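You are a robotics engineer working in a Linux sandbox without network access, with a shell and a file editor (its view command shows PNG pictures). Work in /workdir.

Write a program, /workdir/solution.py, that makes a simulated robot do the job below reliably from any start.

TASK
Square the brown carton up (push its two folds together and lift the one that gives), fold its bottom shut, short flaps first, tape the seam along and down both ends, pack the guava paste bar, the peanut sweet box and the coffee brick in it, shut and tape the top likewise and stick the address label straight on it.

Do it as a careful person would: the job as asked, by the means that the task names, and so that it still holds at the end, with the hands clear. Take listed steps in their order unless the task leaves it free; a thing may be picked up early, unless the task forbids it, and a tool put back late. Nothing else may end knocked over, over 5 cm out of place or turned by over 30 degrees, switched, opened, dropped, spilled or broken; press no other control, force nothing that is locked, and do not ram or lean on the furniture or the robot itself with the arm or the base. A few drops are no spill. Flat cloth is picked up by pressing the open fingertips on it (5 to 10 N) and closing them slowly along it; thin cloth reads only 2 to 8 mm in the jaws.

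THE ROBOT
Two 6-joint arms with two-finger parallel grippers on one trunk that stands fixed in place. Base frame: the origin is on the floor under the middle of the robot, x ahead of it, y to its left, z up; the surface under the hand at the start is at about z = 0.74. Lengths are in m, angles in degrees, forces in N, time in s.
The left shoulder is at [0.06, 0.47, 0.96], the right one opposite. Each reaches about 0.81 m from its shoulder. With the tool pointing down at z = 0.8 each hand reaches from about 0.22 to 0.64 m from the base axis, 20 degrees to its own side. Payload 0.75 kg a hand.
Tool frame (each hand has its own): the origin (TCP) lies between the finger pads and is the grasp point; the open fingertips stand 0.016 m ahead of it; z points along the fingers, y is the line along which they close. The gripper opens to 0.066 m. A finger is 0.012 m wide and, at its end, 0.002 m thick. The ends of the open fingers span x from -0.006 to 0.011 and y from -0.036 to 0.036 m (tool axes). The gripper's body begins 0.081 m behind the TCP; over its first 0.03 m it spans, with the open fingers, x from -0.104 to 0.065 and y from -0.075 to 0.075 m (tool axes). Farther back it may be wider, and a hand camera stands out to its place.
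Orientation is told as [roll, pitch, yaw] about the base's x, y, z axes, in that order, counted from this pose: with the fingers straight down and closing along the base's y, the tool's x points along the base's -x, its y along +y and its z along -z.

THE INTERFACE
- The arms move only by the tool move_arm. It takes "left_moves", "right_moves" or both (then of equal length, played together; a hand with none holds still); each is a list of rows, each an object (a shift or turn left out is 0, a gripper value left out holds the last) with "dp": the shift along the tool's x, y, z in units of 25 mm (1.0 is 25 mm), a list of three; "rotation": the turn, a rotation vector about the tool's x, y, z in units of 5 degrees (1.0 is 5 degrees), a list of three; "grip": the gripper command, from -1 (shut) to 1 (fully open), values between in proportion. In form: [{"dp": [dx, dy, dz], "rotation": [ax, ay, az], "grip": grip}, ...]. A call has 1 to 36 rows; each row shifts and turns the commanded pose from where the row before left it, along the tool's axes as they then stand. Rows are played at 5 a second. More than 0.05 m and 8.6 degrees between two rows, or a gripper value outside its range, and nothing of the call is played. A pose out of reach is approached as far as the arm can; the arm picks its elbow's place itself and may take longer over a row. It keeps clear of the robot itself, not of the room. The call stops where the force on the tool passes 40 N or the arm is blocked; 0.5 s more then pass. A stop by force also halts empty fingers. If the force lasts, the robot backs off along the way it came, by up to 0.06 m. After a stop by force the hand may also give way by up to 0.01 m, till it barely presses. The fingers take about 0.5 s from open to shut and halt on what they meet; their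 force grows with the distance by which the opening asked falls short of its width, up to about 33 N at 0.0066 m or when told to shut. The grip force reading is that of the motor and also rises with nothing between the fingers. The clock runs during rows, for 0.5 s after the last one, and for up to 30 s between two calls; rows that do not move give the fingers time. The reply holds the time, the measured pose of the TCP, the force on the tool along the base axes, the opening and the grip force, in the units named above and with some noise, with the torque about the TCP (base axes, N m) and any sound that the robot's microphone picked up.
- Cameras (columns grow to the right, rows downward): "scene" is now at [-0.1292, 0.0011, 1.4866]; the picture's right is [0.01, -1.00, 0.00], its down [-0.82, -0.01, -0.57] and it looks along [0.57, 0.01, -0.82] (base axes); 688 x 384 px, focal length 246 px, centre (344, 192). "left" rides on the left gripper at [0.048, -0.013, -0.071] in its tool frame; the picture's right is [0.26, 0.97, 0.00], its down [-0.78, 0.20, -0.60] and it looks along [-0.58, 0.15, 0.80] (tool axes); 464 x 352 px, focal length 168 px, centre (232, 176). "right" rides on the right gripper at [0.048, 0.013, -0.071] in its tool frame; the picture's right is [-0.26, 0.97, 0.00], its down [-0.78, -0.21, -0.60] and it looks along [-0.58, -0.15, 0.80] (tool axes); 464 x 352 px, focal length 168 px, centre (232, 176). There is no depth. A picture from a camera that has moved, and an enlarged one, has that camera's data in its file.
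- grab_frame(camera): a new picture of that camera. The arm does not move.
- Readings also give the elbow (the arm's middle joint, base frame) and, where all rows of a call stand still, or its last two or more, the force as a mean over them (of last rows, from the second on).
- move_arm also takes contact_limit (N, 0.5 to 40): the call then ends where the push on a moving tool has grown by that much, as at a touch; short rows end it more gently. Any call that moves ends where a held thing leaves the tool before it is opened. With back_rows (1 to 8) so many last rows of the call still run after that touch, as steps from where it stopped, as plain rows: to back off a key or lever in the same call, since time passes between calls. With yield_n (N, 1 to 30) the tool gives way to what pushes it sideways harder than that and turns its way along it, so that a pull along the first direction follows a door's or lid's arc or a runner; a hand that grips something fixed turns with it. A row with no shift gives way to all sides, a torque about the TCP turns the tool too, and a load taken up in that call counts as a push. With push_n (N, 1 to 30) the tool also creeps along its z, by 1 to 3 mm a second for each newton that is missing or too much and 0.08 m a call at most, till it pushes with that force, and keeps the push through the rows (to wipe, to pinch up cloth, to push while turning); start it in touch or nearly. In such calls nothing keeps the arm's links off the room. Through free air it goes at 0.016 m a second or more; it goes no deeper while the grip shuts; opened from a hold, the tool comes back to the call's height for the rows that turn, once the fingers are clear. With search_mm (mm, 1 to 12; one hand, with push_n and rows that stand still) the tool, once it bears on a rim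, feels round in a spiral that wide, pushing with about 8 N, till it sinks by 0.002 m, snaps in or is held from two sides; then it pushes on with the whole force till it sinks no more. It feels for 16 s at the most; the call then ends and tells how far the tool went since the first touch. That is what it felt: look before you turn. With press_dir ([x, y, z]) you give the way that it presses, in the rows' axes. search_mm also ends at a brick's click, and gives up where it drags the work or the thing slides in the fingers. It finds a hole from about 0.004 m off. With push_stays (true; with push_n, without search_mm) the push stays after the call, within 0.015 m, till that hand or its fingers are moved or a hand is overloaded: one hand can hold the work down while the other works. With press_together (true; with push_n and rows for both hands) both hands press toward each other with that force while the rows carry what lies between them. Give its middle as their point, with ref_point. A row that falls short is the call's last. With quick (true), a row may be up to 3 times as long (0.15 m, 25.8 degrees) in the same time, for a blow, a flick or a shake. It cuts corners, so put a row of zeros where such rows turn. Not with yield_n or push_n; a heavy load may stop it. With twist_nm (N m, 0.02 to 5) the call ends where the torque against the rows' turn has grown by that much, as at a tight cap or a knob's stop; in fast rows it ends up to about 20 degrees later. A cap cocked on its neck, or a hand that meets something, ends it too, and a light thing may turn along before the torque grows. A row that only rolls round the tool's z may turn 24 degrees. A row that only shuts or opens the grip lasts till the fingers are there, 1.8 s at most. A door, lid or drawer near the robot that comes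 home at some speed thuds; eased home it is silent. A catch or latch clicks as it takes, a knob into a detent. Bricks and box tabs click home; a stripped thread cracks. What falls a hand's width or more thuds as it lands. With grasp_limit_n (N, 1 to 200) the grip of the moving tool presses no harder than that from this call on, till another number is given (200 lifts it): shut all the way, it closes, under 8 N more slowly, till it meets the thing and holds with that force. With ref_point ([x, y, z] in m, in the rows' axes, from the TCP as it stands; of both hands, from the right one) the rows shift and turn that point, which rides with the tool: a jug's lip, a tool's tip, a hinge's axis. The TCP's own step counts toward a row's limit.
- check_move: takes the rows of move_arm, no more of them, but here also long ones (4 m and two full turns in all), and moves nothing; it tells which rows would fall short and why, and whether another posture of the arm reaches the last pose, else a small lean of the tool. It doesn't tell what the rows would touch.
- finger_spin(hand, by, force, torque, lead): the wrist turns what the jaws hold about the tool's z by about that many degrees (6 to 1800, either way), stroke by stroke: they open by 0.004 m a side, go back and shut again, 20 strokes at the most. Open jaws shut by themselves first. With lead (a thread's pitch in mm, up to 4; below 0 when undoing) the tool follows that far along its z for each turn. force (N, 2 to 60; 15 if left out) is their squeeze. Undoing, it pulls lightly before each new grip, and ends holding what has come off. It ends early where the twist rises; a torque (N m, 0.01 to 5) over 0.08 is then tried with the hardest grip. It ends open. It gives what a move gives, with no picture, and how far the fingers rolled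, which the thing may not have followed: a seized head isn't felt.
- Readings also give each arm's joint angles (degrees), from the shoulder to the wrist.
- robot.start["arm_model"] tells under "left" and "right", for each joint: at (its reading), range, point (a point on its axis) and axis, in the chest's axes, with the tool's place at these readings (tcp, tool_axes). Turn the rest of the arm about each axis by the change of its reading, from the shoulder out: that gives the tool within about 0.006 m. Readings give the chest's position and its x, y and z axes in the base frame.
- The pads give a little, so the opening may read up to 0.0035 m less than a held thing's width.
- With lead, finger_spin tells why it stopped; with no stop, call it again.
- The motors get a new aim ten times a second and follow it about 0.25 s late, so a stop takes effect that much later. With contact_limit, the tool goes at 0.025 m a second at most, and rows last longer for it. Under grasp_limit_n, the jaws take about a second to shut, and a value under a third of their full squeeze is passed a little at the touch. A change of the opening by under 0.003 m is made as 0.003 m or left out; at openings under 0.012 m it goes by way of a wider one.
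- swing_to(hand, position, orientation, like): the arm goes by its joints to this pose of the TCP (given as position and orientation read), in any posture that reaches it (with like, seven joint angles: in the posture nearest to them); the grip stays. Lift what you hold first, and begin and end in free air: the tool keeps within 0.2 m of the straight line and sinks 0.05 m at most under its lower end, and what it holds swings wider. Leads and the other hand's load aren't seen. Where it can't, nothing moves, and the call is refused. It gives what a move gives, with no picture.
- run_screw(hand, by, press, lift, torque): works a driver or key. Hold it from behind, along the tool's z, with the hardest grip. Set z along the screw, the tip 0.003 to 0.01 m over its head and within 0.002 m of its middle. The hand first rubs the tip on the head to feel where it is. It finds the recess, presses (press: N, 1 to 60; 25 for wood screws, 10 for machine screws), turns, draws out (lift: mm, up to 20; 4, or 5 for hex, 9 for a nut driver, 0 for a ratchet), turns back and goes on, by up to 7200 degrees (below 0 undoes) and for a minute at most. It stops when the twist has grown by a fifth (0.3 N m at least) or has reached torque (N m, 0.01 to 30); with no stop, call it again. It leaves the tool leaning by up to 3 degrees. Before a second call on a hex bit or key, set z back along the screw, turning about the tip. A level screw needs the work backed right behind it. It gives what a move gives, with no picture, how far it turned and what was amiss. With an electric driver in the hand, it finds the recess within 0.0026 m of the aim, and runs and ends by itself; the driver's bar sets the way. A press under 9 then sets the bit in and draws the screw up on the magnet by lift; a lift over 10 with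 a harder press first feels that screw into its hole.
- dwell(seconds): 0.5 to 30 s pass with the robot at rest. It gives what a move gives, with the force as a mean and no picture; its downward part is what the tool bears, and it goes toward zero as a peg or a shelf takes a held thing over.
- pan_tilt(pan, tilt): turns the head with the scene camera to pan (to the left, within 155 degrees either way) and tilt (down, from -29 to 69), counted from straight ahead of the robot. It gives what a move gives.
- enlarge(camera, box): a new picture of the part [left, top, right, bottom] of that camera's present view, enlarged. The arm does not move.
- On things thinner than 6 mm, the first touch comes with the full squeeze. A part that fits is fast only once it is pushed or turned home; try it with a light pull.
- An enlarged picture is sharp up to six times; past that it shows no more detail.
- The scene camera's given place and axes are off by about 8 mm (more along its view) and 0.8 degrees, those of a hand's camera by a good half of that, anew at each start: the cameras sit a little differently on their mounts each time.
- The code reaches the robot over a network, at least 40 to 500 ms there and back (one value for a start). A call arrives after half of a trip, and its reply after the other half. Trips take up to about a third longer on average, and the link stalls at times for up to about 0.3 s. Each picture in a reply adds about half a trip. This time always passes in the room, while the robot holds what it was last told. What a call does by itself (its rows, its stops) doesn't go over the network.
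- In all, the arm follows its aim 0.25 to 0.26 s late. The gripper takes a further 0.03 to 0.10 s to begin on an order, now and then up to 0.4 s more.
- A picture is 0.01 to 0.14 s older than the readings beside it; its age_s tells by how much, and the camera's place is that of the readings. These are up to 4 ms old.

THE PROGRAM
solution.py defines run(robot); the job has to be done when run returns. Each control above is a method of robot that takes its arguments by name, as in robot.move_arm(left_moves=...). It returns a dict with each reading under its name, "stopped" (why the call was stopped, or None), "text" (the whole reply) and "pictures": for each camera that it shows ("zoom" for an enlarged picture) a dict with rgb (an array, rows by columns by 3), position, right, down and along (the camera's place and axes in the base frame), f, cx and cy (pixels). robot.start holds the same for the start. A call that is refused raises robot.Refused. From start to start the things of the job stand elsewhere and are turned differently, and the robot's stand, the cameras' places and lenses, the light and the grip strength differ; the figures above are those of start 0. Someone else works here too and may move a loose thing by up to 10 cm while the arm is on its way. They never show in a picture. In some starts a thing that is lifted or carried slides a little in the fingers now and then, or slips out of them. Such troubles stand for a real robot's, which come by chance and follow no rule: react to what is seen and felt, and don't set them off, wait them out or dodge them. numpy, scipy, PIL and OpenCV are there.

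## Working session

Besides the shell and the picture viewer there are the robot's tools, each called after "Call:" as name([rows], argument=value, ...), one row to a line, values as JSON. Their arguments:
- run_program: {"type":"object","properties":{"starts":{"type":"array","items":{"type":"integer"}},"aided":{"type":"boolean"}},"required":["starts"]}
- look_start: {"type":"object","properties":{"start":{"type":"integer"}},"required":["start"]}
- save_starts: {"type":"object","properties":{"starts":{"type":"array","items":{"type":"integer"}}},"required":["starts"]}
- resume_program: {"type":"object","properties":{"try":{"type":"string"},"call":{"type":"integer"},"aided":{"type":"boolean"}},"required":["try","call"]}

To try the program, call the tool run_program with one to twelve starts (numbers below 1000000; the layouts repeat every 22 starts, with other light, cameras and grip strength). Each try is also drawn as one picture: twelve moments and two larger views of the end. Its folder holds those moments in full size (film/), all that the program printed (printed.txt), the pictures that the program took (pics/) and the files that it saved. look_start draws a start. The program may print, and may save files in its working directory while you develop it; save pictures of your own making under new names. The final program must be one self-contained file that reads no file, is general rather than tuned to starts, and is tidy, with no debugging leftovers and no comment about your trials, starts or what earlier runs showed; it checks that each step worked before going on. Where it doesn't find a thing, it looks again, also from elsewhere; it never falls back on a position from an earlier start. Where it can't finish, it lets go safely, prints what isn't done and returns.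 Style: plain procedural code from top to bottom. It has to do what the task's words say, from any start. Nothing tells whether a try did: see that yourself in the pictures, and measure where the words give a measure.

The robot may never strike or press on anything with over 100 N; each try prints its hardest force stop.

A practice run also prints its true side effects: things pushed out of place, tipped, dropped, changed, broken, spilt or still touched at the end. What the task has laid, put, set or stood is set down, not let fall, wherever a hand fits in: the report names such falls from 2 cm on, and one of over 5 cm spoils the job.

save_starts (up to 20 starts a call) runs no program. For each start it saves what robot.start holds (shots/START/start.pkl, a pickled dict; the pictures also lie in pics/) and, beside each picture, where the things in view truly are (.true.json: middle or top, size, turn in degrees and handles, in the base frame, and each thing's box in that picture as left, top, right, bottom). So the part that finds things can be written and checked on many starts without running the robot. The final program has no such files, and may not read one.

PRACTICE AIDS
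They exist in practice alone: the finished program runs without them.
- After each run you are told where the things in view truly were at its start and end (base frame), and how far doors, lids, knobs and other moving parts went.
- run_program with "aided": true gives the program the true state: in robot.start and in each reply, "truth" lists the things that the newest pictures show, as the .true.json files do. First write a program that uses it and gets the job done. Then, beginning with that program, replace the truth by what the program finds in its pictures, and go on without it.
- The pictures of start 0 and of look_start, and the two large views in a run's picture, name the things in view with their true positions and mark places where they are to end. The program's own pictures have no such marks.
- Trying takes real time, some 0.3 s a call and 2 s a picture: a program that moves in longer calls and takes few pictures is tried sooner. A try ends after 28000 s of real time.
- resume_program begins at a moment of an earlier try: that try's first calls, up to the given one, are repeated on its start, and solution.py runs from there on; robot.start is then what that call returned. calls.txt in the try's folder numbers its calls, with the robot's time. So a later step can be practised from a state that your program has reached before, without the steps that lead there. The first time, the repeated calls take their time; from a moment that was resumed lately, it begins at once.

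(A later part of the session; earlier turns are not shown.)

```bash
cd /workdir/dev; cat cam.py see.py cal.py things.py
```

```text
# ---------------------------------------------------------------- cameras

def posed(P, offset, mount):
    """The picture with its camera's true place and axes, given the joints' offsets and the cameras' seats on their mounts."""
    camera, q, eye, C = P['told']
    eye, C = eye + C @ mount[camera][:3], C @ turned(mount[camera][3:])
    if camera in HANDS:
        (p, R), (true_p, true_R) = forward(camera, q), forward(camera, q + offset[camera])
        eye, C = true_p + true_R @ R.T @ (eye - p), true_R @ R.T @ C
    return {**P, 'eye': eye, 'C': C}


def view(P, camera):
    q = read_joints(camera) - S['offset'][camera] if camera in HANDS else None
    return posed({'rgb': np.ascontiguousarray(P['rgb']), 'f': P['f'], 'middle': V(P['cx'], P['cy']) - 0.5,
                  'told': (camera, q, V(*P['position']), np.stack([P['right'], P['down'], P['along']], 1))}, S['offset'], S['mount'])


def project(P, points):
    d = (points - P['eye']) @ P['C']
    return P['middle'] + P['f'] * d[..., :2] / np.maximum(d[..., 2:], 0.01)


def rays(P, pixels):
    return np.insert((pixels - P['middle']) / P['f'], 2, 1, axis=-1) @ P['C'].T


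def land(P, pixels, point, normal=Z):
    """Where the rays through some pixels meet a plane."""
    d = rays(P, pixels)
    return P['eye'] + d * ((point - P['eye']) @ normal / (d @ normal))[..., None]


def sample(P, values, points):
    """The values that a map of the picture has along rows of points."""
    return cv2.remap(values, project(P, points).astype('f'), None, cv2.INTER_LINEAR)


def picture(camera):
    P = view(take(S['robot'].grab_frame(camera=camera))['pictures'][camera], camera)
    S['whole'][camera] = P, now(camera) if camera in HANDS else None
    return P


def close_up(point, span, camera='scene'):
    """An enlarged picture of what lies round a point, about `span` metres wide."""
    P, pose = S['whole'][camera]
    if camera in HANDS:
        p, R = now(camera)
        point = pose[0] + pose[1] @ R.T @ (point - p)
    size = V(*P['rgb'].shape[1::-1])
    half = size / 2 * min(1, P['f'] * span / np.linalg.norm(point - P['eye']) / size[0])
    c = np.clip(project(P, point), half, size - half)
    return view(take(S['robot'].enlarge(camera=camera, box=[*map(float, c - half), *map(float, c + half)]))['pictures']['zoom'], camera)


# ---------------------------------------------------------------- finding things

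def colours(P):
    """For each colour of interest, a map that is 1 where it shows, -1 where it does not, and 0 where it may be hidden."""
    hue, sat, val = cv2.split(cv2.cvtColor(cv2.GaussianBlur(P['rgb'].astype('f') / 255, (0, 0), 0.8), cv2.COLOR_RGB2HSV))
    warm, red, green, blue = (hue > 17) & (hue < 50), (hue < 10) | (hue > 335), (hue > 60) & (hue < 175), (hue > 185) & (hue < 270)
    shows = {'brown': warm & (sat > 0.3) & (sat <= 0.7), 'orange': warm & (sat > 0.7), 'amber': warm & (sat > 0.4),
             'white': (sat < np.where(blue, 0.12, 0.24)) & (val > 0.55), 'red': red & (sat > 0.45), 'green': green & (sat > 0.3),
             'not blue': ~blue & (sat > 0.15)}
    hidden = (val < 0.09) | (val < 0.45) & ((sat * val < 0.05) | ~blue & (sat < 0.3))
    result = {name: np.where(cv2.morphologyEx(mask.astype(np.uint8), cv2.MORPH_CLOSE, np.ones((7, 7))), 1.0, -1.0) for name, mask in shows.items()}
    result['brown'][shows['orange'] | shows['red'] | shows['green'] | shows['white']] = 0
    for name, tint in (('red', red | (hue > 290) | shows['brown']), ('orange', warm & (val > 0.75)), ('green', green | shows['brown']), ('not blue', sat < 0.15)):
        result[name][(result[name] < 0) & (tint | shows['white'])] = 0
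    return {name: (values * ~hidden).astype('f') for name, values in result.items()}


def block(low, high):
    return V(*[(x, y, z) for x in (low[0], high[0]) for y in (low[1], high[1]) for z in (low[2], high[2])])


def drum(x, y, radius, *heights):
    return V(*[V(x, y, z) + radius * along(a) for z in heights for a in range(0, 360, 12)])


def placed(parts, p, R):
    return [(colour, p + points @ R.T) for colour, points in parts]


def paint(P, parts):
    """Where each colour of a thing should show. Its parts are convex, and later ones cover earlier ones."""
    canvas, names = np.zeros(P['rgb'].shape[:2], np.uint8), sorted({colour for colour, _ in parts})
    for colour, points in parts:
        outline = cv2.convexHull(np.clip(16 * project(P, points), -1e5, 1e5).astype(np.int32))
        cv2.fillConvexPoly(canvas, outline, 1 + names.index(colour), shift=4)
    return {colour: cv2.inRange(canvas, 1 + k, 1 + k) for k, colour in enumerate(names)}


def maps(P):
    if 'maps' not in P:
        P['maps'] = colours(P)
    return P['maps']


def support(P, parts):
    """Pixels that bear a thing out, less those that speak against it."""
    return sum(cv2.mean(maps(P)[colour], mask)[0] * cv2.countNonZero(mask) for colour, mask in paint(P, parts).items())


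def shares(pictures, parts):
    """How much of a thing is in sight, how much of that has the thing's colour, and how much of what lies round it."""
    inside, around = [], []
    for P in pictures:
        for colour, mask in paint(P, parts).items():
            inside.append(maps(P)[colour][mask > 0])
            around.append(maps(P)[colour][cv2.dilate(mask, np.ones((25, 25))) > cv2.dilate(mask, np.ones((9, 9)))])
    inside, around = np.concatenate(inside), np.concatenate(around)
    return np.count_nonzero(inside) / (len(inside) + 1), *(np.sum(v > 0) / (np.count_nonzero(v) + 1) for v in (inside, around))


def fit(pictures, shape, guess, steps, trust=0.0):
    """The figures with which a shape covers its colours best; `trust` holds them to the guess."""
    def misfit(x):
        return trust * x @ x - sum(support(P, shape(*(guess + x * steps))) for P in pictures)
    x = np.zeros(len(steps))
    for size in (1, -0.4, 0.15):
        simplex = x + size * np.eye(len(x) + 1, len(x), -1)
        x = minimize(misfit, x, method='Nelder-Mead', options={'initial_simplex': simplex, 'xatol': 0.01, 'fatol': 5}).x
    return guess + x * steps


def within(p, region):
    return np.all(region[0] < p[:2]) and np.all(p[:2] < region[1])


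def search(P, shape, turns, region):
    """The best of these turns and the best place for a thing, trying each patch of its colour in that region of the table."""
    colour = shape(0, 0, *turns[0])[-1][0]
    _, _, stats, patches = cv2.connectedComponentsWithStats((maps(P)[colour] > 0).astype(np.uint8))
    guesses = []
    for turn in turns:
        middle = shape(0, 0, *turn)[-1][1].mean(0)
        guesses += [V(*(p - middle)[:2], *turn) for p in land(P, patches[1:][stats[1:, 4] > 40], middle) if within(p, region)]
    return guesses and [max(guesses, key=lambda g: support(P, shape(*g)))]


# ---------------------------------------------------------------- calibration on the leaflet

LEAFLET, FACING = V(0.76, 0, 0.87), V(0.87, 0, -0.5)
VIEWS = [(-5, -5, 135, 100, 50, -20), (-5, 5, 130, 90, 70, -130), (45, 20, 55, -25, 85, -135), (55, -10, 125, -70, 50, -100),
         (55, -10, 125, -80, 35, -30), (52, 20, 110, -90, 50, 115), (35, 15, 50, 20, 75, 135)]


def grey(P):
    return cv2.cvtColor(P['rgb'], cv2.COLOR_RGB2GRAY)


def warp(image, H, size):
    return cv2.warpPerspective(image, H, size, flags=cv2.INTER_CUBIC | cv2.WARP_INVERSE_MAP)


def detail(image):
    image = np.log(image.astype('f') + 20)
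    return np.clip(128 + 220 * (cv2.GaussianBlur(image, (0, 0), 1.3) - cv2.GaussianBlur(image, (0, 0), 6)), 0, 255).astype(np.uint8)


def same_print(A, B):
    """Pixels of two pictures that show the same points of the leaflet, or None."""
    a, b, size = grey(A), grey(B), A['rgb'].shape[1::-1]
    square = V((0, 0), (1, 0), (0, 1), (1, 1)) * 200 + 100
    H = cv2.findHomography(square + 150, project(B, land(A, square, LEAFLET, FACING)))[0]
    sift = cv2.SIFT_create()
    ka, da = sift.detectAndCompute(cv2.GaussianBlur(a, (0, 0), 1), None)
    kb, db = sift.detectAndCompute(warp(b, H, (size[0] + 300, size[1] + 300)), None)
    if min(len(ka), len(kb)) < 20:
        return None
    good = [m for m, other in cv2.BFMatcher().knnMatch(da, db, k=2) if m.distance < 0.8 * other.distance]
    pa, pb = V(*[ka[m.queryIdx].pt for m in good]), V(*[kb[m.trainIdx].pt for m in good])
    corners = cv2.goodFeaturesToTrack(detail(a), 250, 0.05, 10, blockSize=9)
    clear = cv2.erode((cv2.medianBlur(b, 11) > 35).astype(np.uint8), np.ones((5, 5)), borderValue=0)
    for tolerance in (3, 1, 1):
        G, fits = cv2.findHomography(pa, pb, cv2.RANSAC, tolerance) if len(pa) > 20 else (None, None)
        if G is None or fits.sum() < 20:
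            return None
        found = pa[fits[:, 0] > 0], cv2.perspectiveTransform(pb[fits[:, 0] > 0][None], H)[0]
        H = H @ G
        free = cv2.erode(warp(clear, H, size), np.ones((25, 25)))[tuple(corners[:, 0, ::-1].astype(int).T)] > 0
        moved, tracked, error = cv2.calcOpticalFlowPyrLK(detail(a), detail(warp(b, H, size)), corners, None, maxLevel=1)
        keep = free & (tracked[:, 0] > 0) & (error[:, 0] < 22)
        pa, pb = corners[keep, 0], moved[keep, 0]
    return found


def adjust(sightings):
    """Find the joint offsets and camera seats with which all pairs of pictures agree. Returns the miss in pixels."""
    spread = np.r_[[0.008, 0.008, 0.015, 0.8, 0.8, 0.8], [0.2, 30, 30], [2, 0.5, 0.5, 4, 3, 3, 0.004, 0.004, 0.006, 0.5, 0.5, 0.5] * 2]
    def unpack(x):
        scene, sheet, *arms = np.split(x * spread, (6, 9, 15, 21, 27))
        return sheet, dict(zip(HANDS, arms[::2])), dict(zip(HANDS, arms[1::2]), scene=scene)
    def misses(x):
        sheet, *errors = unpack(x)
        plane = LEAFLET + sheet[0] * X, turned(V(0, *sheet[1:])) @ FACING
        return np.concatenate([(project(posed(B, *errors), land(posed(A, *errors), a, *plane)) - b).ravel() * 4 / np.sqrt(len(a))
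                               for A, B, a, b in sightings])
    x = np.zeros(len(spread))
    for loss in ('linear', 'soft_l1'):
        x = least_squares(lambda x: np.r_[misses(x), x], x, loss=loss, max_nfev=30).x
    _, S['offset'], S['mount'] = unpack(x)
    return np.median(np.abs(misses(x)))


def calibrate():
    """Learn where the hands and cameras truly are, by looking at the leaflet from many postures."""
    take(S['robot'].pan_tilt(pan=0, tilt=45))
    park(*HANDS)
    for camera in S['mount']:
        picture(camera)
    reference, sightings = close_up(LEAFLET, 0.76), []
    for q in VIEWS:
        glide({h: q * SENSE[h] for h in HANDS})
        wait(0.5)
        for P in [close_up(LEAFLET, 0.7, h) for h in HANDS]:
            pair = same_print(reference, P)
            if pair:
                sightings.append((reference, P, *pair))
    glide({h: PARK * SENSE[h] for h in HANDS})
    require(len(sightings) >= 6 and adjust(sightings) < 0.5, 'the cameras do not agree about the leaflet'); calibrated(sightings)
    park(*HANDS)


# ---------------------------------------------------------------- the things' shapes

GOODS = {'guava paste bar': ('red', V(0.11, 0.055, 0.038), 3.0), 'peanut sweet box': ('orange', V(0.125, 0.056, 0.038), 1.6),
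         'coffee brick': ('green', V(0.13, 0.057, 0.042), 2.0)}
GUN = [('orange', drum(0.0355, 0.011, 0.052, -0.024, 0.024)), ('red', drum(0.0355, 0.011, 0.036, 0.026)),
       ('red', block((-0.153, -0.0268, -0.014), (-0.025, -0.0078, 0.014)))]
BAND = [('amber', np.r_[drum(0.1415, -0.0505, 0.0125, -0.024, 0.024), drum(0.087, 0.015, 0, -0.024, 0.024)])]
LABEL = [('white', block((-0.057, -0.038, 0), (0.057, 0.038, 0)))]
INVERTED, UPRIGHT, GUN_LEVEL, FEEDER = 0.187, 0.1025, 0.769, 0.815


def flat_on(parts, z):
    """A shape for fit(): the parts, lying level at the height z."""
    return lambda x, y, yaw: placed(parts, V(x, y, z), rot(Z, yaw))


def ware(name):
    colour, size, _ = GOODS[name]
    return flat_on([(colour, block(-size / 2, size / 2))], TABLE + size[2] / 2)


def tube(x, y, yaw, angle=2):
    """The carton lying on its front wall, whose middle is at x, y, with the side walls raised by the angle."""
    up = 0.17 * rot(X, -max(angle, 2)) @ -Y
    ring = [V(0, e, z) + k * up for e in (-0.1225, 0.1225) for k in (0, 1) for z in (0.001, 0.007)]
    return placed([('brown', V(*[p + u * X for p in ring for u in (-0.135, 0.135)]))], V(x, y, TABLE), rot(Z, yaw))


def carton(rim, short, near, far):
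    """The standing carton, with its short flaps and its near and far long flap bent in by these angles."""
    parts = []
    for s, long in ((-1, near), (1, far)):
        parts.append(block((-0.082, -0.002, 0), (0.082, 0.002, 0.085)) @ rot(X, s * short).T + V(0, s * 0.1215, rim - 0.003))
        parts.append(block((-0.002, -0.118, 0), (0.002, 0.118, 0.085)) @ rot(Y, -s * long).T + V(s * 0.0865, 0, rim))
    parts.append(block((-0.0885, -0.1235, 0), (0.0885, 0.1235, rim)))
    return flat_on([('brown', points) for points in parts], TABLE)


def confirm(shape, guess, span, camera='scene', trust=0.0):
    """The figures of a thing that should be near the guess, from an enlarged picture; None if it isn't there."""
    colour, points = shape(*guess)[-1]
    P = close_up(points.mean(0), span, camera)
    x = fit([P], shape, guess, V(0.008, 0.008, 4, 8)[:len(guess)], trust)
    visible, coloured, spilt = shares([P], shape(*x)); seen(P, shape, guess, x, camera, visible, coloured, spilt, trust)
    least = {'brown': 0.86 if trust else 0.92, 'not blue': 0.9}.get(colour, 0.77)
    return x if visible > 0.4 and coloured > least and (spilt < 0.4 or colour != 'brown') else None


def find(what, shape, turns, side, span):
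    """Look for a thing on the table: with the head, and with the hands from several places if the head fails or has misled them."""
    spots = [(x, s * y) for x, y in ((0.36, 0.35), (0.46, 0.45), (0.34, 0.2), (0.3, 0.55)) for s in ([side] if side else (1, -1))]
    region = (0.26, 0 if side > 0 else -0.65), (0.85, 0 if side < 0 else 0.65)
    for spot in spots + [None] if S.pop('misled', False) else [None, None] + spots:
        camera = 'scene'
        if spot:
            camera = HANDS[spot[1] < 0]
            swing(camera, (V(*spot, 1.08), DOWN))
            wait(0.5)
        for guess in search(picture(camera), shape, [np.atleast_1d(turn) for turn in turns], region):
            x = confirm(shape, guess, span, camera)
            x = x if x is None else confirm(shape, x, span, camera)
            if x is not None and within(x, region):
                return x
        withdraw()
    raise Trouble('the %s is nowhere to be seen' % what)


def find_ware(name):
    return find(name, ware(name), range(0, 180, 15), 1, 0.4)


def find_gun():
    return find('tape gun', flat_on(GUN, GUN_LEVEL), range(-180, 180, 10), -1, 0.7)


def standing(x, y, yaw, shut=0):
    """The standing carton, as far as it has been folded, or with its long flaps as far in as `shut`."""
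    return carton(S['rim'], S['short'], max(S['near'], shut), max(S['far'], shut))(x, y, yaw)


def carton_place():
    return V(*S['carton'][:2], TABLE), S['carton'][2]


def find_carton():
    """The middle and turn of the standing carton."""
    x = confirm(standing, S['carton'], 0.8)
    if x is None:
        x = find('carton', standing, [(S['carton'][2] + turn, shut) for turn in range(-45, 46, 15) for shut in (0, 52, 90)], 0, 0.8)
        if x[3] > 35:
            S['near'] = S['far'] = max(S['far'], min(x[3], 90))
    S['carton'] = x[:3]
    return carton_place()


def stays(shape, x, span, camera='scene', trust=40):
    """Make sure, with the hands close to a thing, that it has not been moved. Returns where it is seen."""
    again = confirm(shape, x, span, camera, trust)
    if again is None and camera in HANDS:
        again = confirm(lambda *y: [('not blue', points) for _, points in shape(*y)], x, span, camera, trust)
    if again is None or np.linalg.norm((again - x)[:2]) > 0.015 or abs(again[2] - x[2]) > 6:
        S['misled'] = camera in HANDS
        raise Trouble('something was moved while the hand was on its way')
    return again


def carton_stays():
    stays(standing, S['carton'], 0.8, trust=400)
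```

```bash
cd /workdir/dev; cat sq.py turn.py flap.py
```

```text
# ---------------------------------------------------------------- squaring

MIDDLE, FLAT = V(0.42, 0.0, TABLE), 2


def both(value):
    return dict.fromkeys(HANDS, value)


def outline(parts):
    """Points along the edges of a thing, as seen from above."""
    hulls = [cv2.convexHull(points[:, :2].astype('f'))[:, 0] for _, points in parts]
    return np.concatenate([np.linspace(hull, np.roll(hull, 1, 0), 1 + 48 // len(hull)).reshape(-1, 2) for hull in hulls])


def room(x, others):
    """How far other things are from the flat carton, and how far from the fingers that will square it."""
    points = (others - x[:2]) @ rot(Z, x[2])[:2, :2]
    def gap(low, high):
        d = np.maximum(low - points, points - high)
        return (np.linalg.norm(np.maximum(d, 0), axis=1) + np.minimum(d.max(1), 0)).min()
    return gap(V(-0.135, -0.293), V(0.135, 0.123)), min(gap(V(-0.022, 0), V(0.022, 0.17)), gap(V(-0.055, -0.325), V(0.075, 0)))


def best_place(x, others):
    """The nearest place to which the flat carton can be slid so that the fingers have room and the arms reach well."""
    def merit(goal):
        brushes = min(room(x + (goal - x) * t, others)[0] for t in (0.5, 1)) - min(room(x, others)[0], 0.005)
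        return (min(room(goal, others)[1], 0.008) + 2 * min(brushes, 0) - 0.001 * max(abs(goal[2]) - 10, 0)
                - 0.03 * np.linalg.norm((goal - x) * (1, 1, 0.003)) - 0.003 * np.any(goal != x))
    return max([x] + [V(a, x[1] + b, yaw) for a in np.arange(0.375, max(x[0], 0.39), 0.015)
                      for b in np.arange(-0.06, 0.061, 0.01) for yaw in (-10, -5, 0, 5, 10)], key=merit)


def slide_flat(start, goal):
    """Slide the flat carton with the fingertips on it."""
    def hands(x, z):
        return {h: poke(V(*x[:2], TABLE + z) + v * along(x[2] + 90), -SIDE[h] * 50, 20) for h, v in zip(HANDS, (0.08, -0.23))}
    down = {'push_n': 5, 'press_dir': list(aim(0, 20).T @ -Z)}
    for h in HANDS:
        swing(h, hands(start, 0.15)[h])
    move(**hands(start, 0.06), grips=both(-1))
    stays(tube, start, 0.9, trust=400)
    move(**hands(start, 0.04), speed=0.05)
    learn(*HANDS)
    move(**hands(start, 0.014), speed=0.04, hold=6, **down); sh('onflat',*HANDS,a=True)
    drag = {h: 2 * unit(hands(goal, 0)[h][0] - hands(start, 0)[h][0]) for h in HANDS}
    move(**hands(start + 0.15 * (goal - start), 0.014), speed=0.03, push=drag, **down)
    move(**hands(goal, 0.014), speed=0.04, hold=2, **down); sh('slid',*HANDS,a=True)
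    move(**hands(goal, 0.05), speed=0.05, push=both(0 * Z))
    withdraw()


def stop_pose(c, yaw, tilt, out=0.0, up=0.0):
    """The left hand's shut fingers against the left fold of the lying carton."""
    u = along(yaw)
    return tip(c + (0.124 + out) * along(yaw + 90) + (0.002 + up) * Z, frame(rot(u, -tilt) @ -Z, u))


def hook_pose(c, yaw, angle, out=0.0, up=0.0):
    """The right hand's open jaws at the right fold, when that is raised by the angle."""
    u, v = along(yaw), along(yaw + 90)
    roll, tilt, lean, under = (np.interp(angle, (0, 14, 55, 90), k) for k in (
        (-75, -75, 0, 0), (20, 20, 28, 28), (-5, -5, 10, 15), (0.012, 0.012, 0.028, 0.031)))
    R = rot(Z, yaw + roll) @ rot(X, tilt) @ DOWN @ rot(Y, -lean)
    fold = c - 0.12 * v + 0.0035 * Z + 0.17 * rot(u, -angle) @ -v
    inward = np.interp(angle, (14, 55, 65, 90, 125), (-0.005, 0.014, 0.01, -0.0035, -0.024))
    return tip(fold + (0.0035 - under + up) * Z + (inward - out) * v + 0.034 * R[:, 1], R)


def find_lying():
    """The middle and turn of the lying carton, and how far it is open."""
    return find('carton', tube, [(yaw, angle) for yaw in range(-45, 46, 15) for angle in (2, 30, 60, 90)], 0, 0.9)


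def make_room(x):
    """Slide the flat carton to where there is room to square it."""
    others = outline(flat_on(GUN, 0)(*find_gun()) + [part for name in GOODS for part in ware(name)(*find_ware(name))])
    for _ in range(2):
        goal = best_place(x[:3], others); tell('room', x, room(x, others), goal, room(goal, others))
        if np.linalg.norm((goal - x[:3]) * (1, 1, 0.002)) > 0.008:
            slide_flat(x[:3], goal)
            x = find_lying()
    return x


def land_at_folds(x, angle):
    """Set the left hand on the table behind the left fold, and the right one beside the right fold."""
    c, yaw, out = V(*x[:2], TABLE), x[2], 0.01 + 0.0005 * angle
    swing('left', stop_pose(c, yaw, 10, 0.012, 0.15))
    swing('right', hook_pose(c, yaw, angle, out, 0.15 - 0.001 * angle))
    move(stop_pose(c, yaw, 10, 0.012, 0.07), hook_pose(c, yaw, angle, out, 0.07), grips={'left': -1, 'right': 1})
    stays(tube, x, 0.9, trust=400)
    for out in (out, out + 0.008):
        move(stop_pose(c, yaw, 10, 0.012, 0.022), hook_pose(c, yaw, angle, out, 0.022 if angle == FLAT else 0.004), speed=0.05)
        learn(*HANDS)
        move(stop_pose(c, yaw, 15, 0.012, 0.004), hook_pose(c, yaw, angle, out, 0.004) if angle == FLAT else None, speed=0.04, push_n=4, hold=5); sh('table',*HANDS); snap('table',c-0.08*Y)
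        if angle != FLAT or lag('right')[2] > -0.002:
            return


def open_up(x):
    """Push the folds together and lift the right one, till the walls stand upright in the middle of the table."""
    def squeeze(f, left, right):
        return {'left': -f * along(yaw + 90) - left * Z, 'right': f * along(yaw + 90) - right * Z}
    def span():
        (p, R), (q, Q) = now('left'), now('right')
        return np.linalg.norm(p + TIP * R[:, 2] - q - Q @ V(0, -0.034, TIP))
    start = c, yaw = V(*x[:2], TABLE), x[2]
    first = x[3] if x[3] >= 12 else FLAT
    land_at_folds(x, first)
    if first == FLAT:
        move(stop_pose(c, yaw, 27, 0, 0.004), hook_pose(c, yaw, FLAT, 0, 0.004), speed=0.02, push_n=4, push=squeeze(4, 0, 0), hold=2)
        move(stop_pose(c, yaw, 27, 0, 0.004), hook_pose(c, yaw, FLAT, 0, 0.004), push=squeeze(18, 2, 0), hold=4); sh('squeezed',*HANDS,a=True)
    flat, angles = span(), (7, 14, 24, 30, 36, 41, 46, 51, 57, 64, 72)
    for angle in [a for a in angles if a > min(first, 70)]:
        f, t = np.interp(angle, (14, 24, 36, 46, 72), (18, 14, 10.5, 8.5, 7.5)), np.interp(angle, (24, 50, 72), (0, 0.3, 1))
        c, yaw = start[0] + t * (MIDDLE - start[0]), start[1] * (1 - t)
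        up = np.interp(angle, (36, 62), (0, 0.03))
        f = min(f, 0.058 / give('right', along(yaw + 90))) if angle > 7 else f
        move(stop_pose(c, yaw, 27 + 25 * t, 0.002 * t - up / np.tan(np.radians(angle)), 0.004 + up), hook_pose(c, yaw, angle, 0, 0.004),
             speed=0.04, turn=15, push=squeeze(f, 2 - 2 * t, 0)); tell(angle, round(1000*flat), round(1000*(flat-span())), T.get('left wall',{}).get('now'), lag('left')*1000, lag('right')*1000)
        if first == FLAT and angle == 36 and not 0.008 < flat - span() < 0.045:
            move([stop_pose(c, yaw, 27, 0, 0.004)], [hook_pose(c, yaw, a, 0, 0.004) for a in (24, 14, 4)], speed=0.07, push=squeeze(4, 0, 0))
            move(stop_pose(c, yaw, 15, 0.012, 0.01), hook_pose(c, yaw, FLAT, 0.01, 0.01), speed=0.04, push=both(0 * Z))
            raise Trouble('the carton does not open')
    for f in (5, 7, 9, 11):
        move(stop_pose(c, yaw, 55, 0.002, 0.034), hook_pose(c, yaw, 90), speed=0.06, push=squeeze(f, 0, 2)); sh('upright%d'%f,*HANDS,a=True)
        if (lag('right') - lag('left')) @ Y < 0:
            break
    go('right', S['goal']['right'], push_n=13, press_dir=list(S['goal']['right'][1].T @ -Z), hold=7); sh('press',*HANDS,a=True)
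    require(abs(lag('right')[2]) < 0.02, "the carton's corner is not between the fingers")
    go('left', [stop_pose(c, yaw, 55, 0.02, 0.04), stop_pose(c, yaw, 50, 0.04, 0.09), stop_pose(c, yaw, 40, 0.15, 0.15)], push=0 * Z)


def overbend():
    """With the right hand on the carton's upper corner, lean the walls so far over that they spring back to square."""
    def leaning(angle, tilt=8):
        R = rot(X, tilt) @ DOWN @ rot(Y, -20)
        return tip(finger + 0.17 * (rot(X, -angle) @ -Y - Z) - 0.034 * R[:, 1], R)
    p, R = now('right')
    finger = p + R @ V(0, 0.034, TIP)
    settle('right', -13 * Z)
    go('right', [leaning(95, 18), leaning(104)], push_n=12, speed=0.04)
    settle('right', -11 * Z)
    go('right', [leaning(a) for a in (111, 118, 125, 132)], speed=0.05, push=-3 * Z, hold=30); sh('over','right',a=True)
    go('right', [leaning(a) for a in (115, 105, 95)], speed=0.05, push=0 * Z)
    shift('right', V(0, -0.02, 0.06))
    shift('right', V(0, -0.15, 0.03))


def square():
    x = find_lying()
    if x[3] < 75:
        open_up(make_room(x) if x[3] < 12 else x)
        overbend()
        withdraw()
        x = find_lying(); sh('square',a=True)
    require(75 <= x[3] < 108, 'the carton does not stay square')
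    return x


# ---------------------------------------------------------------- standing the carton up, moving it and turning it over

SQUARE_ON, TAPING, LABELLING = V(0.42, 0.0, 0), V(0.41, -0.04, 63), V(0.44, -0.04, 68)


def tip_up(x):
    """Take the lying carton between level hands and stand it on its top flaps."""
    def hands(t, gap, reach=0.1235):
        pitch, yaw = 90 * t, x[2] * (1 - t)
        a, v = np.radians(pitch), along(yaw + 90)
        middle = c + t * (MIDDLE - c) + (0.136 * np.sin(a) + 0.0885 * np.cos(a) + gap) * Z
        point, up = middle + rot(v, pitch) @ (0.04 * Z) + 0.0022 * (x[3] - 90) * v, -rot(v, pitch - 45) @ Z
        return {h: tip(point + SIDE[h] * reach * v, frame(-SIDE[h] * v, np.cross(-SIDE[h] * v, up))) for h in HANDS}
    def clamped(*way, **options):
        move(**{h: [hands(*w)[h] for w in way] for h in HANDS}, push_n=10, press_together=True,
             push={h: -10 * SIDE[h] * along(x[2] * (1 - way[-1][0]) + 90) for h in HANDS}, **options); sh('clamp',*HANDS,a=True)
        require(0.26 < np.linalg.norm(now('left')[0] - now('right')[0]) < 0.295, 'the carton is not between the hands')
    c = V(*x[:2], TABLE)
    for h in HANDS:
        swing(h, hands(0, 0.17, 0.22)[h], V(0, 0, 0, SIDE[h] * 80, 0, 0))
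    move(**hands(0, 0.03, 0.165), grips=both(0.8))
    stays(tube, x, 0.8, trust=400)
    move(**hands(0, 0, 0.145), speed=0.05, hold=1)
    learn(*HANDS)
    move(**hands(0, 0, 0.128), speed=0.04, hold=1)
    clamped((0, 0), speed=0.005, hold=8)
    clamped((0, 0.025), speed=0.04)
    clamped(*[(k / 6, 0.025) for k in range(1, 7)], speed=0.06, turn=25); snap('stand')
    clamped((1, -0.002), speed=0.03, hold=2)
    for h in HANDS:
        settle(h, -10 * SIDE[h] * Y)
    move(**{h: back(now(h), 0.015) for h in HANDS}, push=both(0 * Z), speed=0.02)
    move(**hands(1, 0.1, 0.26))
    S.update(carton=SQUARE_ON, rim=INVERTED, short=0, near=0, far=0)


def stand():
    if 'carton' not in S:
        tip_up(square())
    find_carton()


def cage(x, diagonal, out):
    """Both hands' open jaws round opposite corners of the carton; on diagonal 1 the left hand has the farther one."""
    poses = {}
    for h in HANDS:
        n, e = diagonal * SIDE[h] * along(x[2]), SIDE[h] * along(x[2] + 90)
        tilt, ease = (56, 0.2) if diagonal == SIDE[h] else (46, 0.3)
        azimuth = heading(-n - e) + 18 * diagonal - ease * x[2]
        corner, across = V(*x[:2], TABLE + 0.082) + (0.0885 + out) * n + (0.1235 + out) * e, along(azimuth + 90)
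        poses[h] = poke(corner - 0.033 * (abs(across @ n) * n + abs(across @ e) * e), azimuth, tilt)
    return poses


def drawn_back(poses, d):
    return {h: back(pose, d) for h, pose in poses.items()}


def stands_at(goal):
    m, yaw = find_carton()
    return np.linalg.norm((goal - m)[:2]) < 0.018 and abs(goal[2] - yaw) < 6


def carry(goal):
    """Slide and turn the standing carton to the goal, unless it is there. Returns its middle and turn."""
    def spare(diagonal):
        return min(margin(h, pose) for d in (0, 0.1) for h, pose in drawn_back(cage(start, diagonal, 0.01), d).items())
    for _ in range(5):
        if stands_at(goal):
            return carton_place()
        start = S['carton']
        diagonal = 1 if spare(1) > min(spare(-1), -3) else -1
        end = goal + np.clip(goal[2] - start[2], -5, 0) * Z if diagonal > 0 else V(0.405, 0, 6)
        for h, pose in drawn_back(cage(start, diagonal, 0.01), 0.1).items():
            swing(h, pose)
        move(**drawn_back(cage(start, diagonal, 0.01), 0.06), grips=both(1))
        carton_stays()
        move(**cage(start, diagonal, 0.01), speed=0.05)
        learn(*HANDS)
        move(**{h: [cage(x, diagonal, 0.004)[h] for x in np.linspace(start, end, 7)] for h in HANDS}, speed=0.06, hold=1)
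        S['carton'] = end
        arrive(*HANDS); sh('carried',*HANDS,a=True)
        move(**drawn_back(cage(end, diagonal, 0.01), 0.04))
        withdraw()
    raise Trouble('the carton does not go where it should')


def flip():
    """Turn the taped carton over about its diagonal, with open jaws wedged on two opposite corners."""
    def hands(middle, height, diagonal, turn, slant, out=0.0):
        poses = {}
        for h, roll in (('left', turn - 18), ('right', 180 - turn)):
            R = aim(diagonal + 90 * (1 + SIDE[h]), 90, roll) @ rot(Y, slant * np.sign(np.cos(np.radians(roll))))
            poses[h] = tip(middle + height * Z + SIDE[h] * (0.1226 + out) * along(diagonal), R)
        return poses
    def carried(*way, **options):
        move(**{h: [hands(*w)[h] for w in way] for h in HANDS}, push={h: -8.5 * SIDE[h] * along(way[-1][2]) for h in HANDS}, **options); sh('flip',*HANDS,a=True)
        require(abs((lag('left') - lag('right')) @ along(way[-1][2])) < 0.04, 'the carton is not between the hands')
    m, yaw = carry(TAPING)
    ready = hands(m, 0.105, yaw + 60, 0, 38, 0.012)
    for h, near in (('left', np.zeros(6)), ('right', V(0, 0, 0, 55, 0, 60))):
        swing(h, back(ready[h], 0.13), near)
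    move(**drawn_back(ready, 0.05), grips=both(1), speed=0.1)
    carton_stays()
    move(**ready, speed=0.04)
    learn(*HANDS)
    move(**hands(m, 0.105, yaw + 60, 0, 38, 0.003), speed=0.03)
    carried((m, 0.105, yaw + 60, 0, 38), hold=8); snap('caged')
    carried((m, 0.14, yaw + 60, 0, 34), speed=0.04)
    carried((MIDDLE, 0.2, 112, 0, 0), speed=0.06, turn=25)
    carried(*[(MIDDLE, 0.2, 112, a, 0) for a in range(30, 181, 30)], turn=30); snap('flipped')
    carried((MIDDLE, 0.12, 120, 180, 34), speed=0.06, turn=25)
    carried((MIDDLE, 0.08, 120, 180, 38), speed=0.03, hold=2)
    move(**hands(MIDDLE, 0.08, 120, 180, 38, 0.012), push=both(0 * Z), speed=0.01)
    withdraw()
    S.update(carton=SQUARE_ON, rim=UPRIGHT, short=0, near=0, far=0)
    find_carton()


# ---------------------------------------------------------------- flaps

JAMMED = 7


def fold_short():
    """Fold both short flaps in at once, so far that they stay down."""
    def hands(angle, lift=0.0):
        a = np.radians(angle)
        e, z = 0.122 - 0.048 * np.sin(a) + 0.005 * np.cos(a), rim - 0.003 + 0.048 * np.cos(a) + 0.005 * np.sin(a) + lift
        return {h: poke(m + aside[h] * X + SIDE[h] * e * t + z * Z, yaw - SIDE[h] * 90, np.interp(angle, (0, 90, 135), (55, 38, 26))) for h in HANDS}
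    def way(*angles):
        return {h: [hands(a)[h] for a in angles] for h in HANDS}
    (m, yaw), rim = carry(SQUARE_ON), S['rim']
    t, aside = along(yaw + 90), both(-0.004)
    for h, pose in hands(-40, 0.03).items():
        swing(h, back(pose, 0.08))
    move(**hands(-40, 0.03), grips=both(-1), grasp_limit_n=200)
    carton_stays()
    move(**hands(-18), speed=0.05)
    learn(*HANDS)
    move(**way(0, 15, 30, 45, 60), speed=0.06, push={h: -3 * SIDE[h] * t - 2 * Z for h in HANDS})
    for f in (5, 7, 9):
        move(**way(75, 90, 105), speed=0.06, push=both(-5 * Z))
        move(**way(120), speed=0.05, push={h: 2 * SIDE[h] * t - 5 * Z for h in HANDS})
        move(**way(138), speed=0.05, push={h: f * (0.7 * SIDE[h] * t - Z) for h in HANDS}, hold=4); sh('short',*HANDS,a=True)
        caught = [h for h in HANDS if lag(h)[2] < -0.013]
        if not caught or f == 9:
            break
        for h in caught:
            aside[h] += np.clip(lag(h)[0], -0.006, 0.006)
        move(**way(120, 100, 75), speed=0.08, push=both(-2 * Z))
    wait(6)
    folded = all(abs(lag(h)[2]) < 0.016 for h in HANDS)
    move(**way(120, 100, 80), speed=0.08, push=both(0 * Z))
    move(**drawn_back(S['goal'], 0.07)); sh('shorts',a=True)
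    withdraw()
    S['short'] = 80
    require(folded, 'the short flaps do not go down')


def start_long():
    """Bend the near long flap over the short ones, with open jaws astride its two ends. The outer fingers push it,
    and the inner ones hold the short flaps down, well clear of the slit beside them, which would catch a fingertip."""
    def astride(lean, gap, up=0.001, inset=0.088):
        turn = rot(along(yaw + 90), lean)
        middle = m - 0.068 * along(yaw) + S['rim'] * Z + turn @ (up * Z - gap / 2 * along(yaw))
        return {h: tip(middle + SIDE[h] * inset * along(yaw + 90), turn @ aim(yaw - SIDE[h] * 90, 38)) for h in HANDS}
    def lean(angle, gap, *place, **options):
        move(**astride(angle, gap, *place), grips=both(gap / 0.033 - 1), **options); sh('lean%d'%angle,*HANDS,a=True)
    m, yaw = carry(SQUARE_ON)
    for h, pose in astride(S['near'], 0.044, 0.12, 0.21).items():
        swing(h, pose, V(0, 0, 0, -60 * SIDE[h], 0, 0))
    lean(S['near'], 0.044, 0.06, 0.15)
    carton_stays()
    lean(S['near'], 0.044, 0.026, 0.095, speed=0.06)
    learn(*HANDS)
    lean(S['near'], 0.031, speed=0.03, push=both(-4 * Z))
    lean(54, 0.031, turn=20)
    lean(54, 0.012, hold=18)
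    S['near'] = 26
    lean(54, 0.044, speed=0.05, hold=2, push=both(0 * Z))
    lean(35, 0.044, 0.03, 0.1, speed=0.05)
    lean(30, 0.044, 0.07, 0.17, speed=0.08)
    withdraw()


def fold_long():
    """Fold both long flaps in at once, pushing as hard as it takes. Over the goods the short flaps stay high, so the near one leads."""
    def turn(h, angle):
        return rot(along(yaw + 90), -SIDE[h] * np.interp(angle, (0, 60, 90), (0.8 * first[h], 60, 90)))
    def inward(h, angle):
        return turn(h, angle) @ (-SIDE[h] * along(yaw))
    def hands(angle, out=0.0):
        return {h: poke(m + SIDE[h] * 0.087 * along(yaw) + S['rim'] * Z + np.interp(angle, (45, 90), (0.073, 0.062)) * turn(h, angle) @ Z
                        - (0.005 + out) * inward(h, angle), azimuth, 55) for h, azimuth in zip(HANDS, (-100, 88))}
    def folds(angle):
        nonlocal f
        for _ in range(4):
            move(**hands(angle), speed=0.03, hold=1, push={h: f * inward(h, angle) for h in HANDS}); sh('fold%d f%.0f'%(angle,f),*HANDS,a=True)
            short = sum(lag(h) @ inward(h, angle) for h in HANDS)
            f = np.clip(f + np.clip(short / sum(give(h, inward(h, angle)) for h in HANDS), -3, 4), 3, 20)
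            if short < 0.012:
                return True
    if S['near'] == JAMMED or S['near'] == 0 and S['rim'] == UPRIGHT:
        start_long()
    (m, yaw), first, f = carry(TAPING), {'left': S['far'], 'right': S['near']}, 4
    for h, pose in drawn_back(hands(0, 0.05), 0.08).items():
        swing(h, pose)
    move(**hands(0, 0.04), grips=both(-1))
    carton_stays()
    move(**hands(0, 0.013), speed=0.05)
    learn(*HANDS)
    S['near'] = JAMMED
    require(all(folds(angle) for angle in (12, 22, 30, 38)), 'the long flaps jam on the short ones')
    S.update(near=20, far=20)
    require(all(folds(angle) for angle in (48, 60, 75)), 'the long flaps are stuck')
    move(**hands(90), speed=0.03, push=both(-max(f, 10) * Z), hold=30); sh('fold90',*HANDS,a=True)
    folded = all(-0.018 < lag(h)[2] < 0.007 for h in HANDS)
    move(**{h: [hands(a, 0.003)[h] for a in (75, 60, 45, 30)] for h in HANDS}, speed=0.06, push=both(0 * Z))
    withdraw(); sh('longs',a=True)
    require(folded, 'a long flap got away from its finger')
    S.update(near=52, far=52)
```

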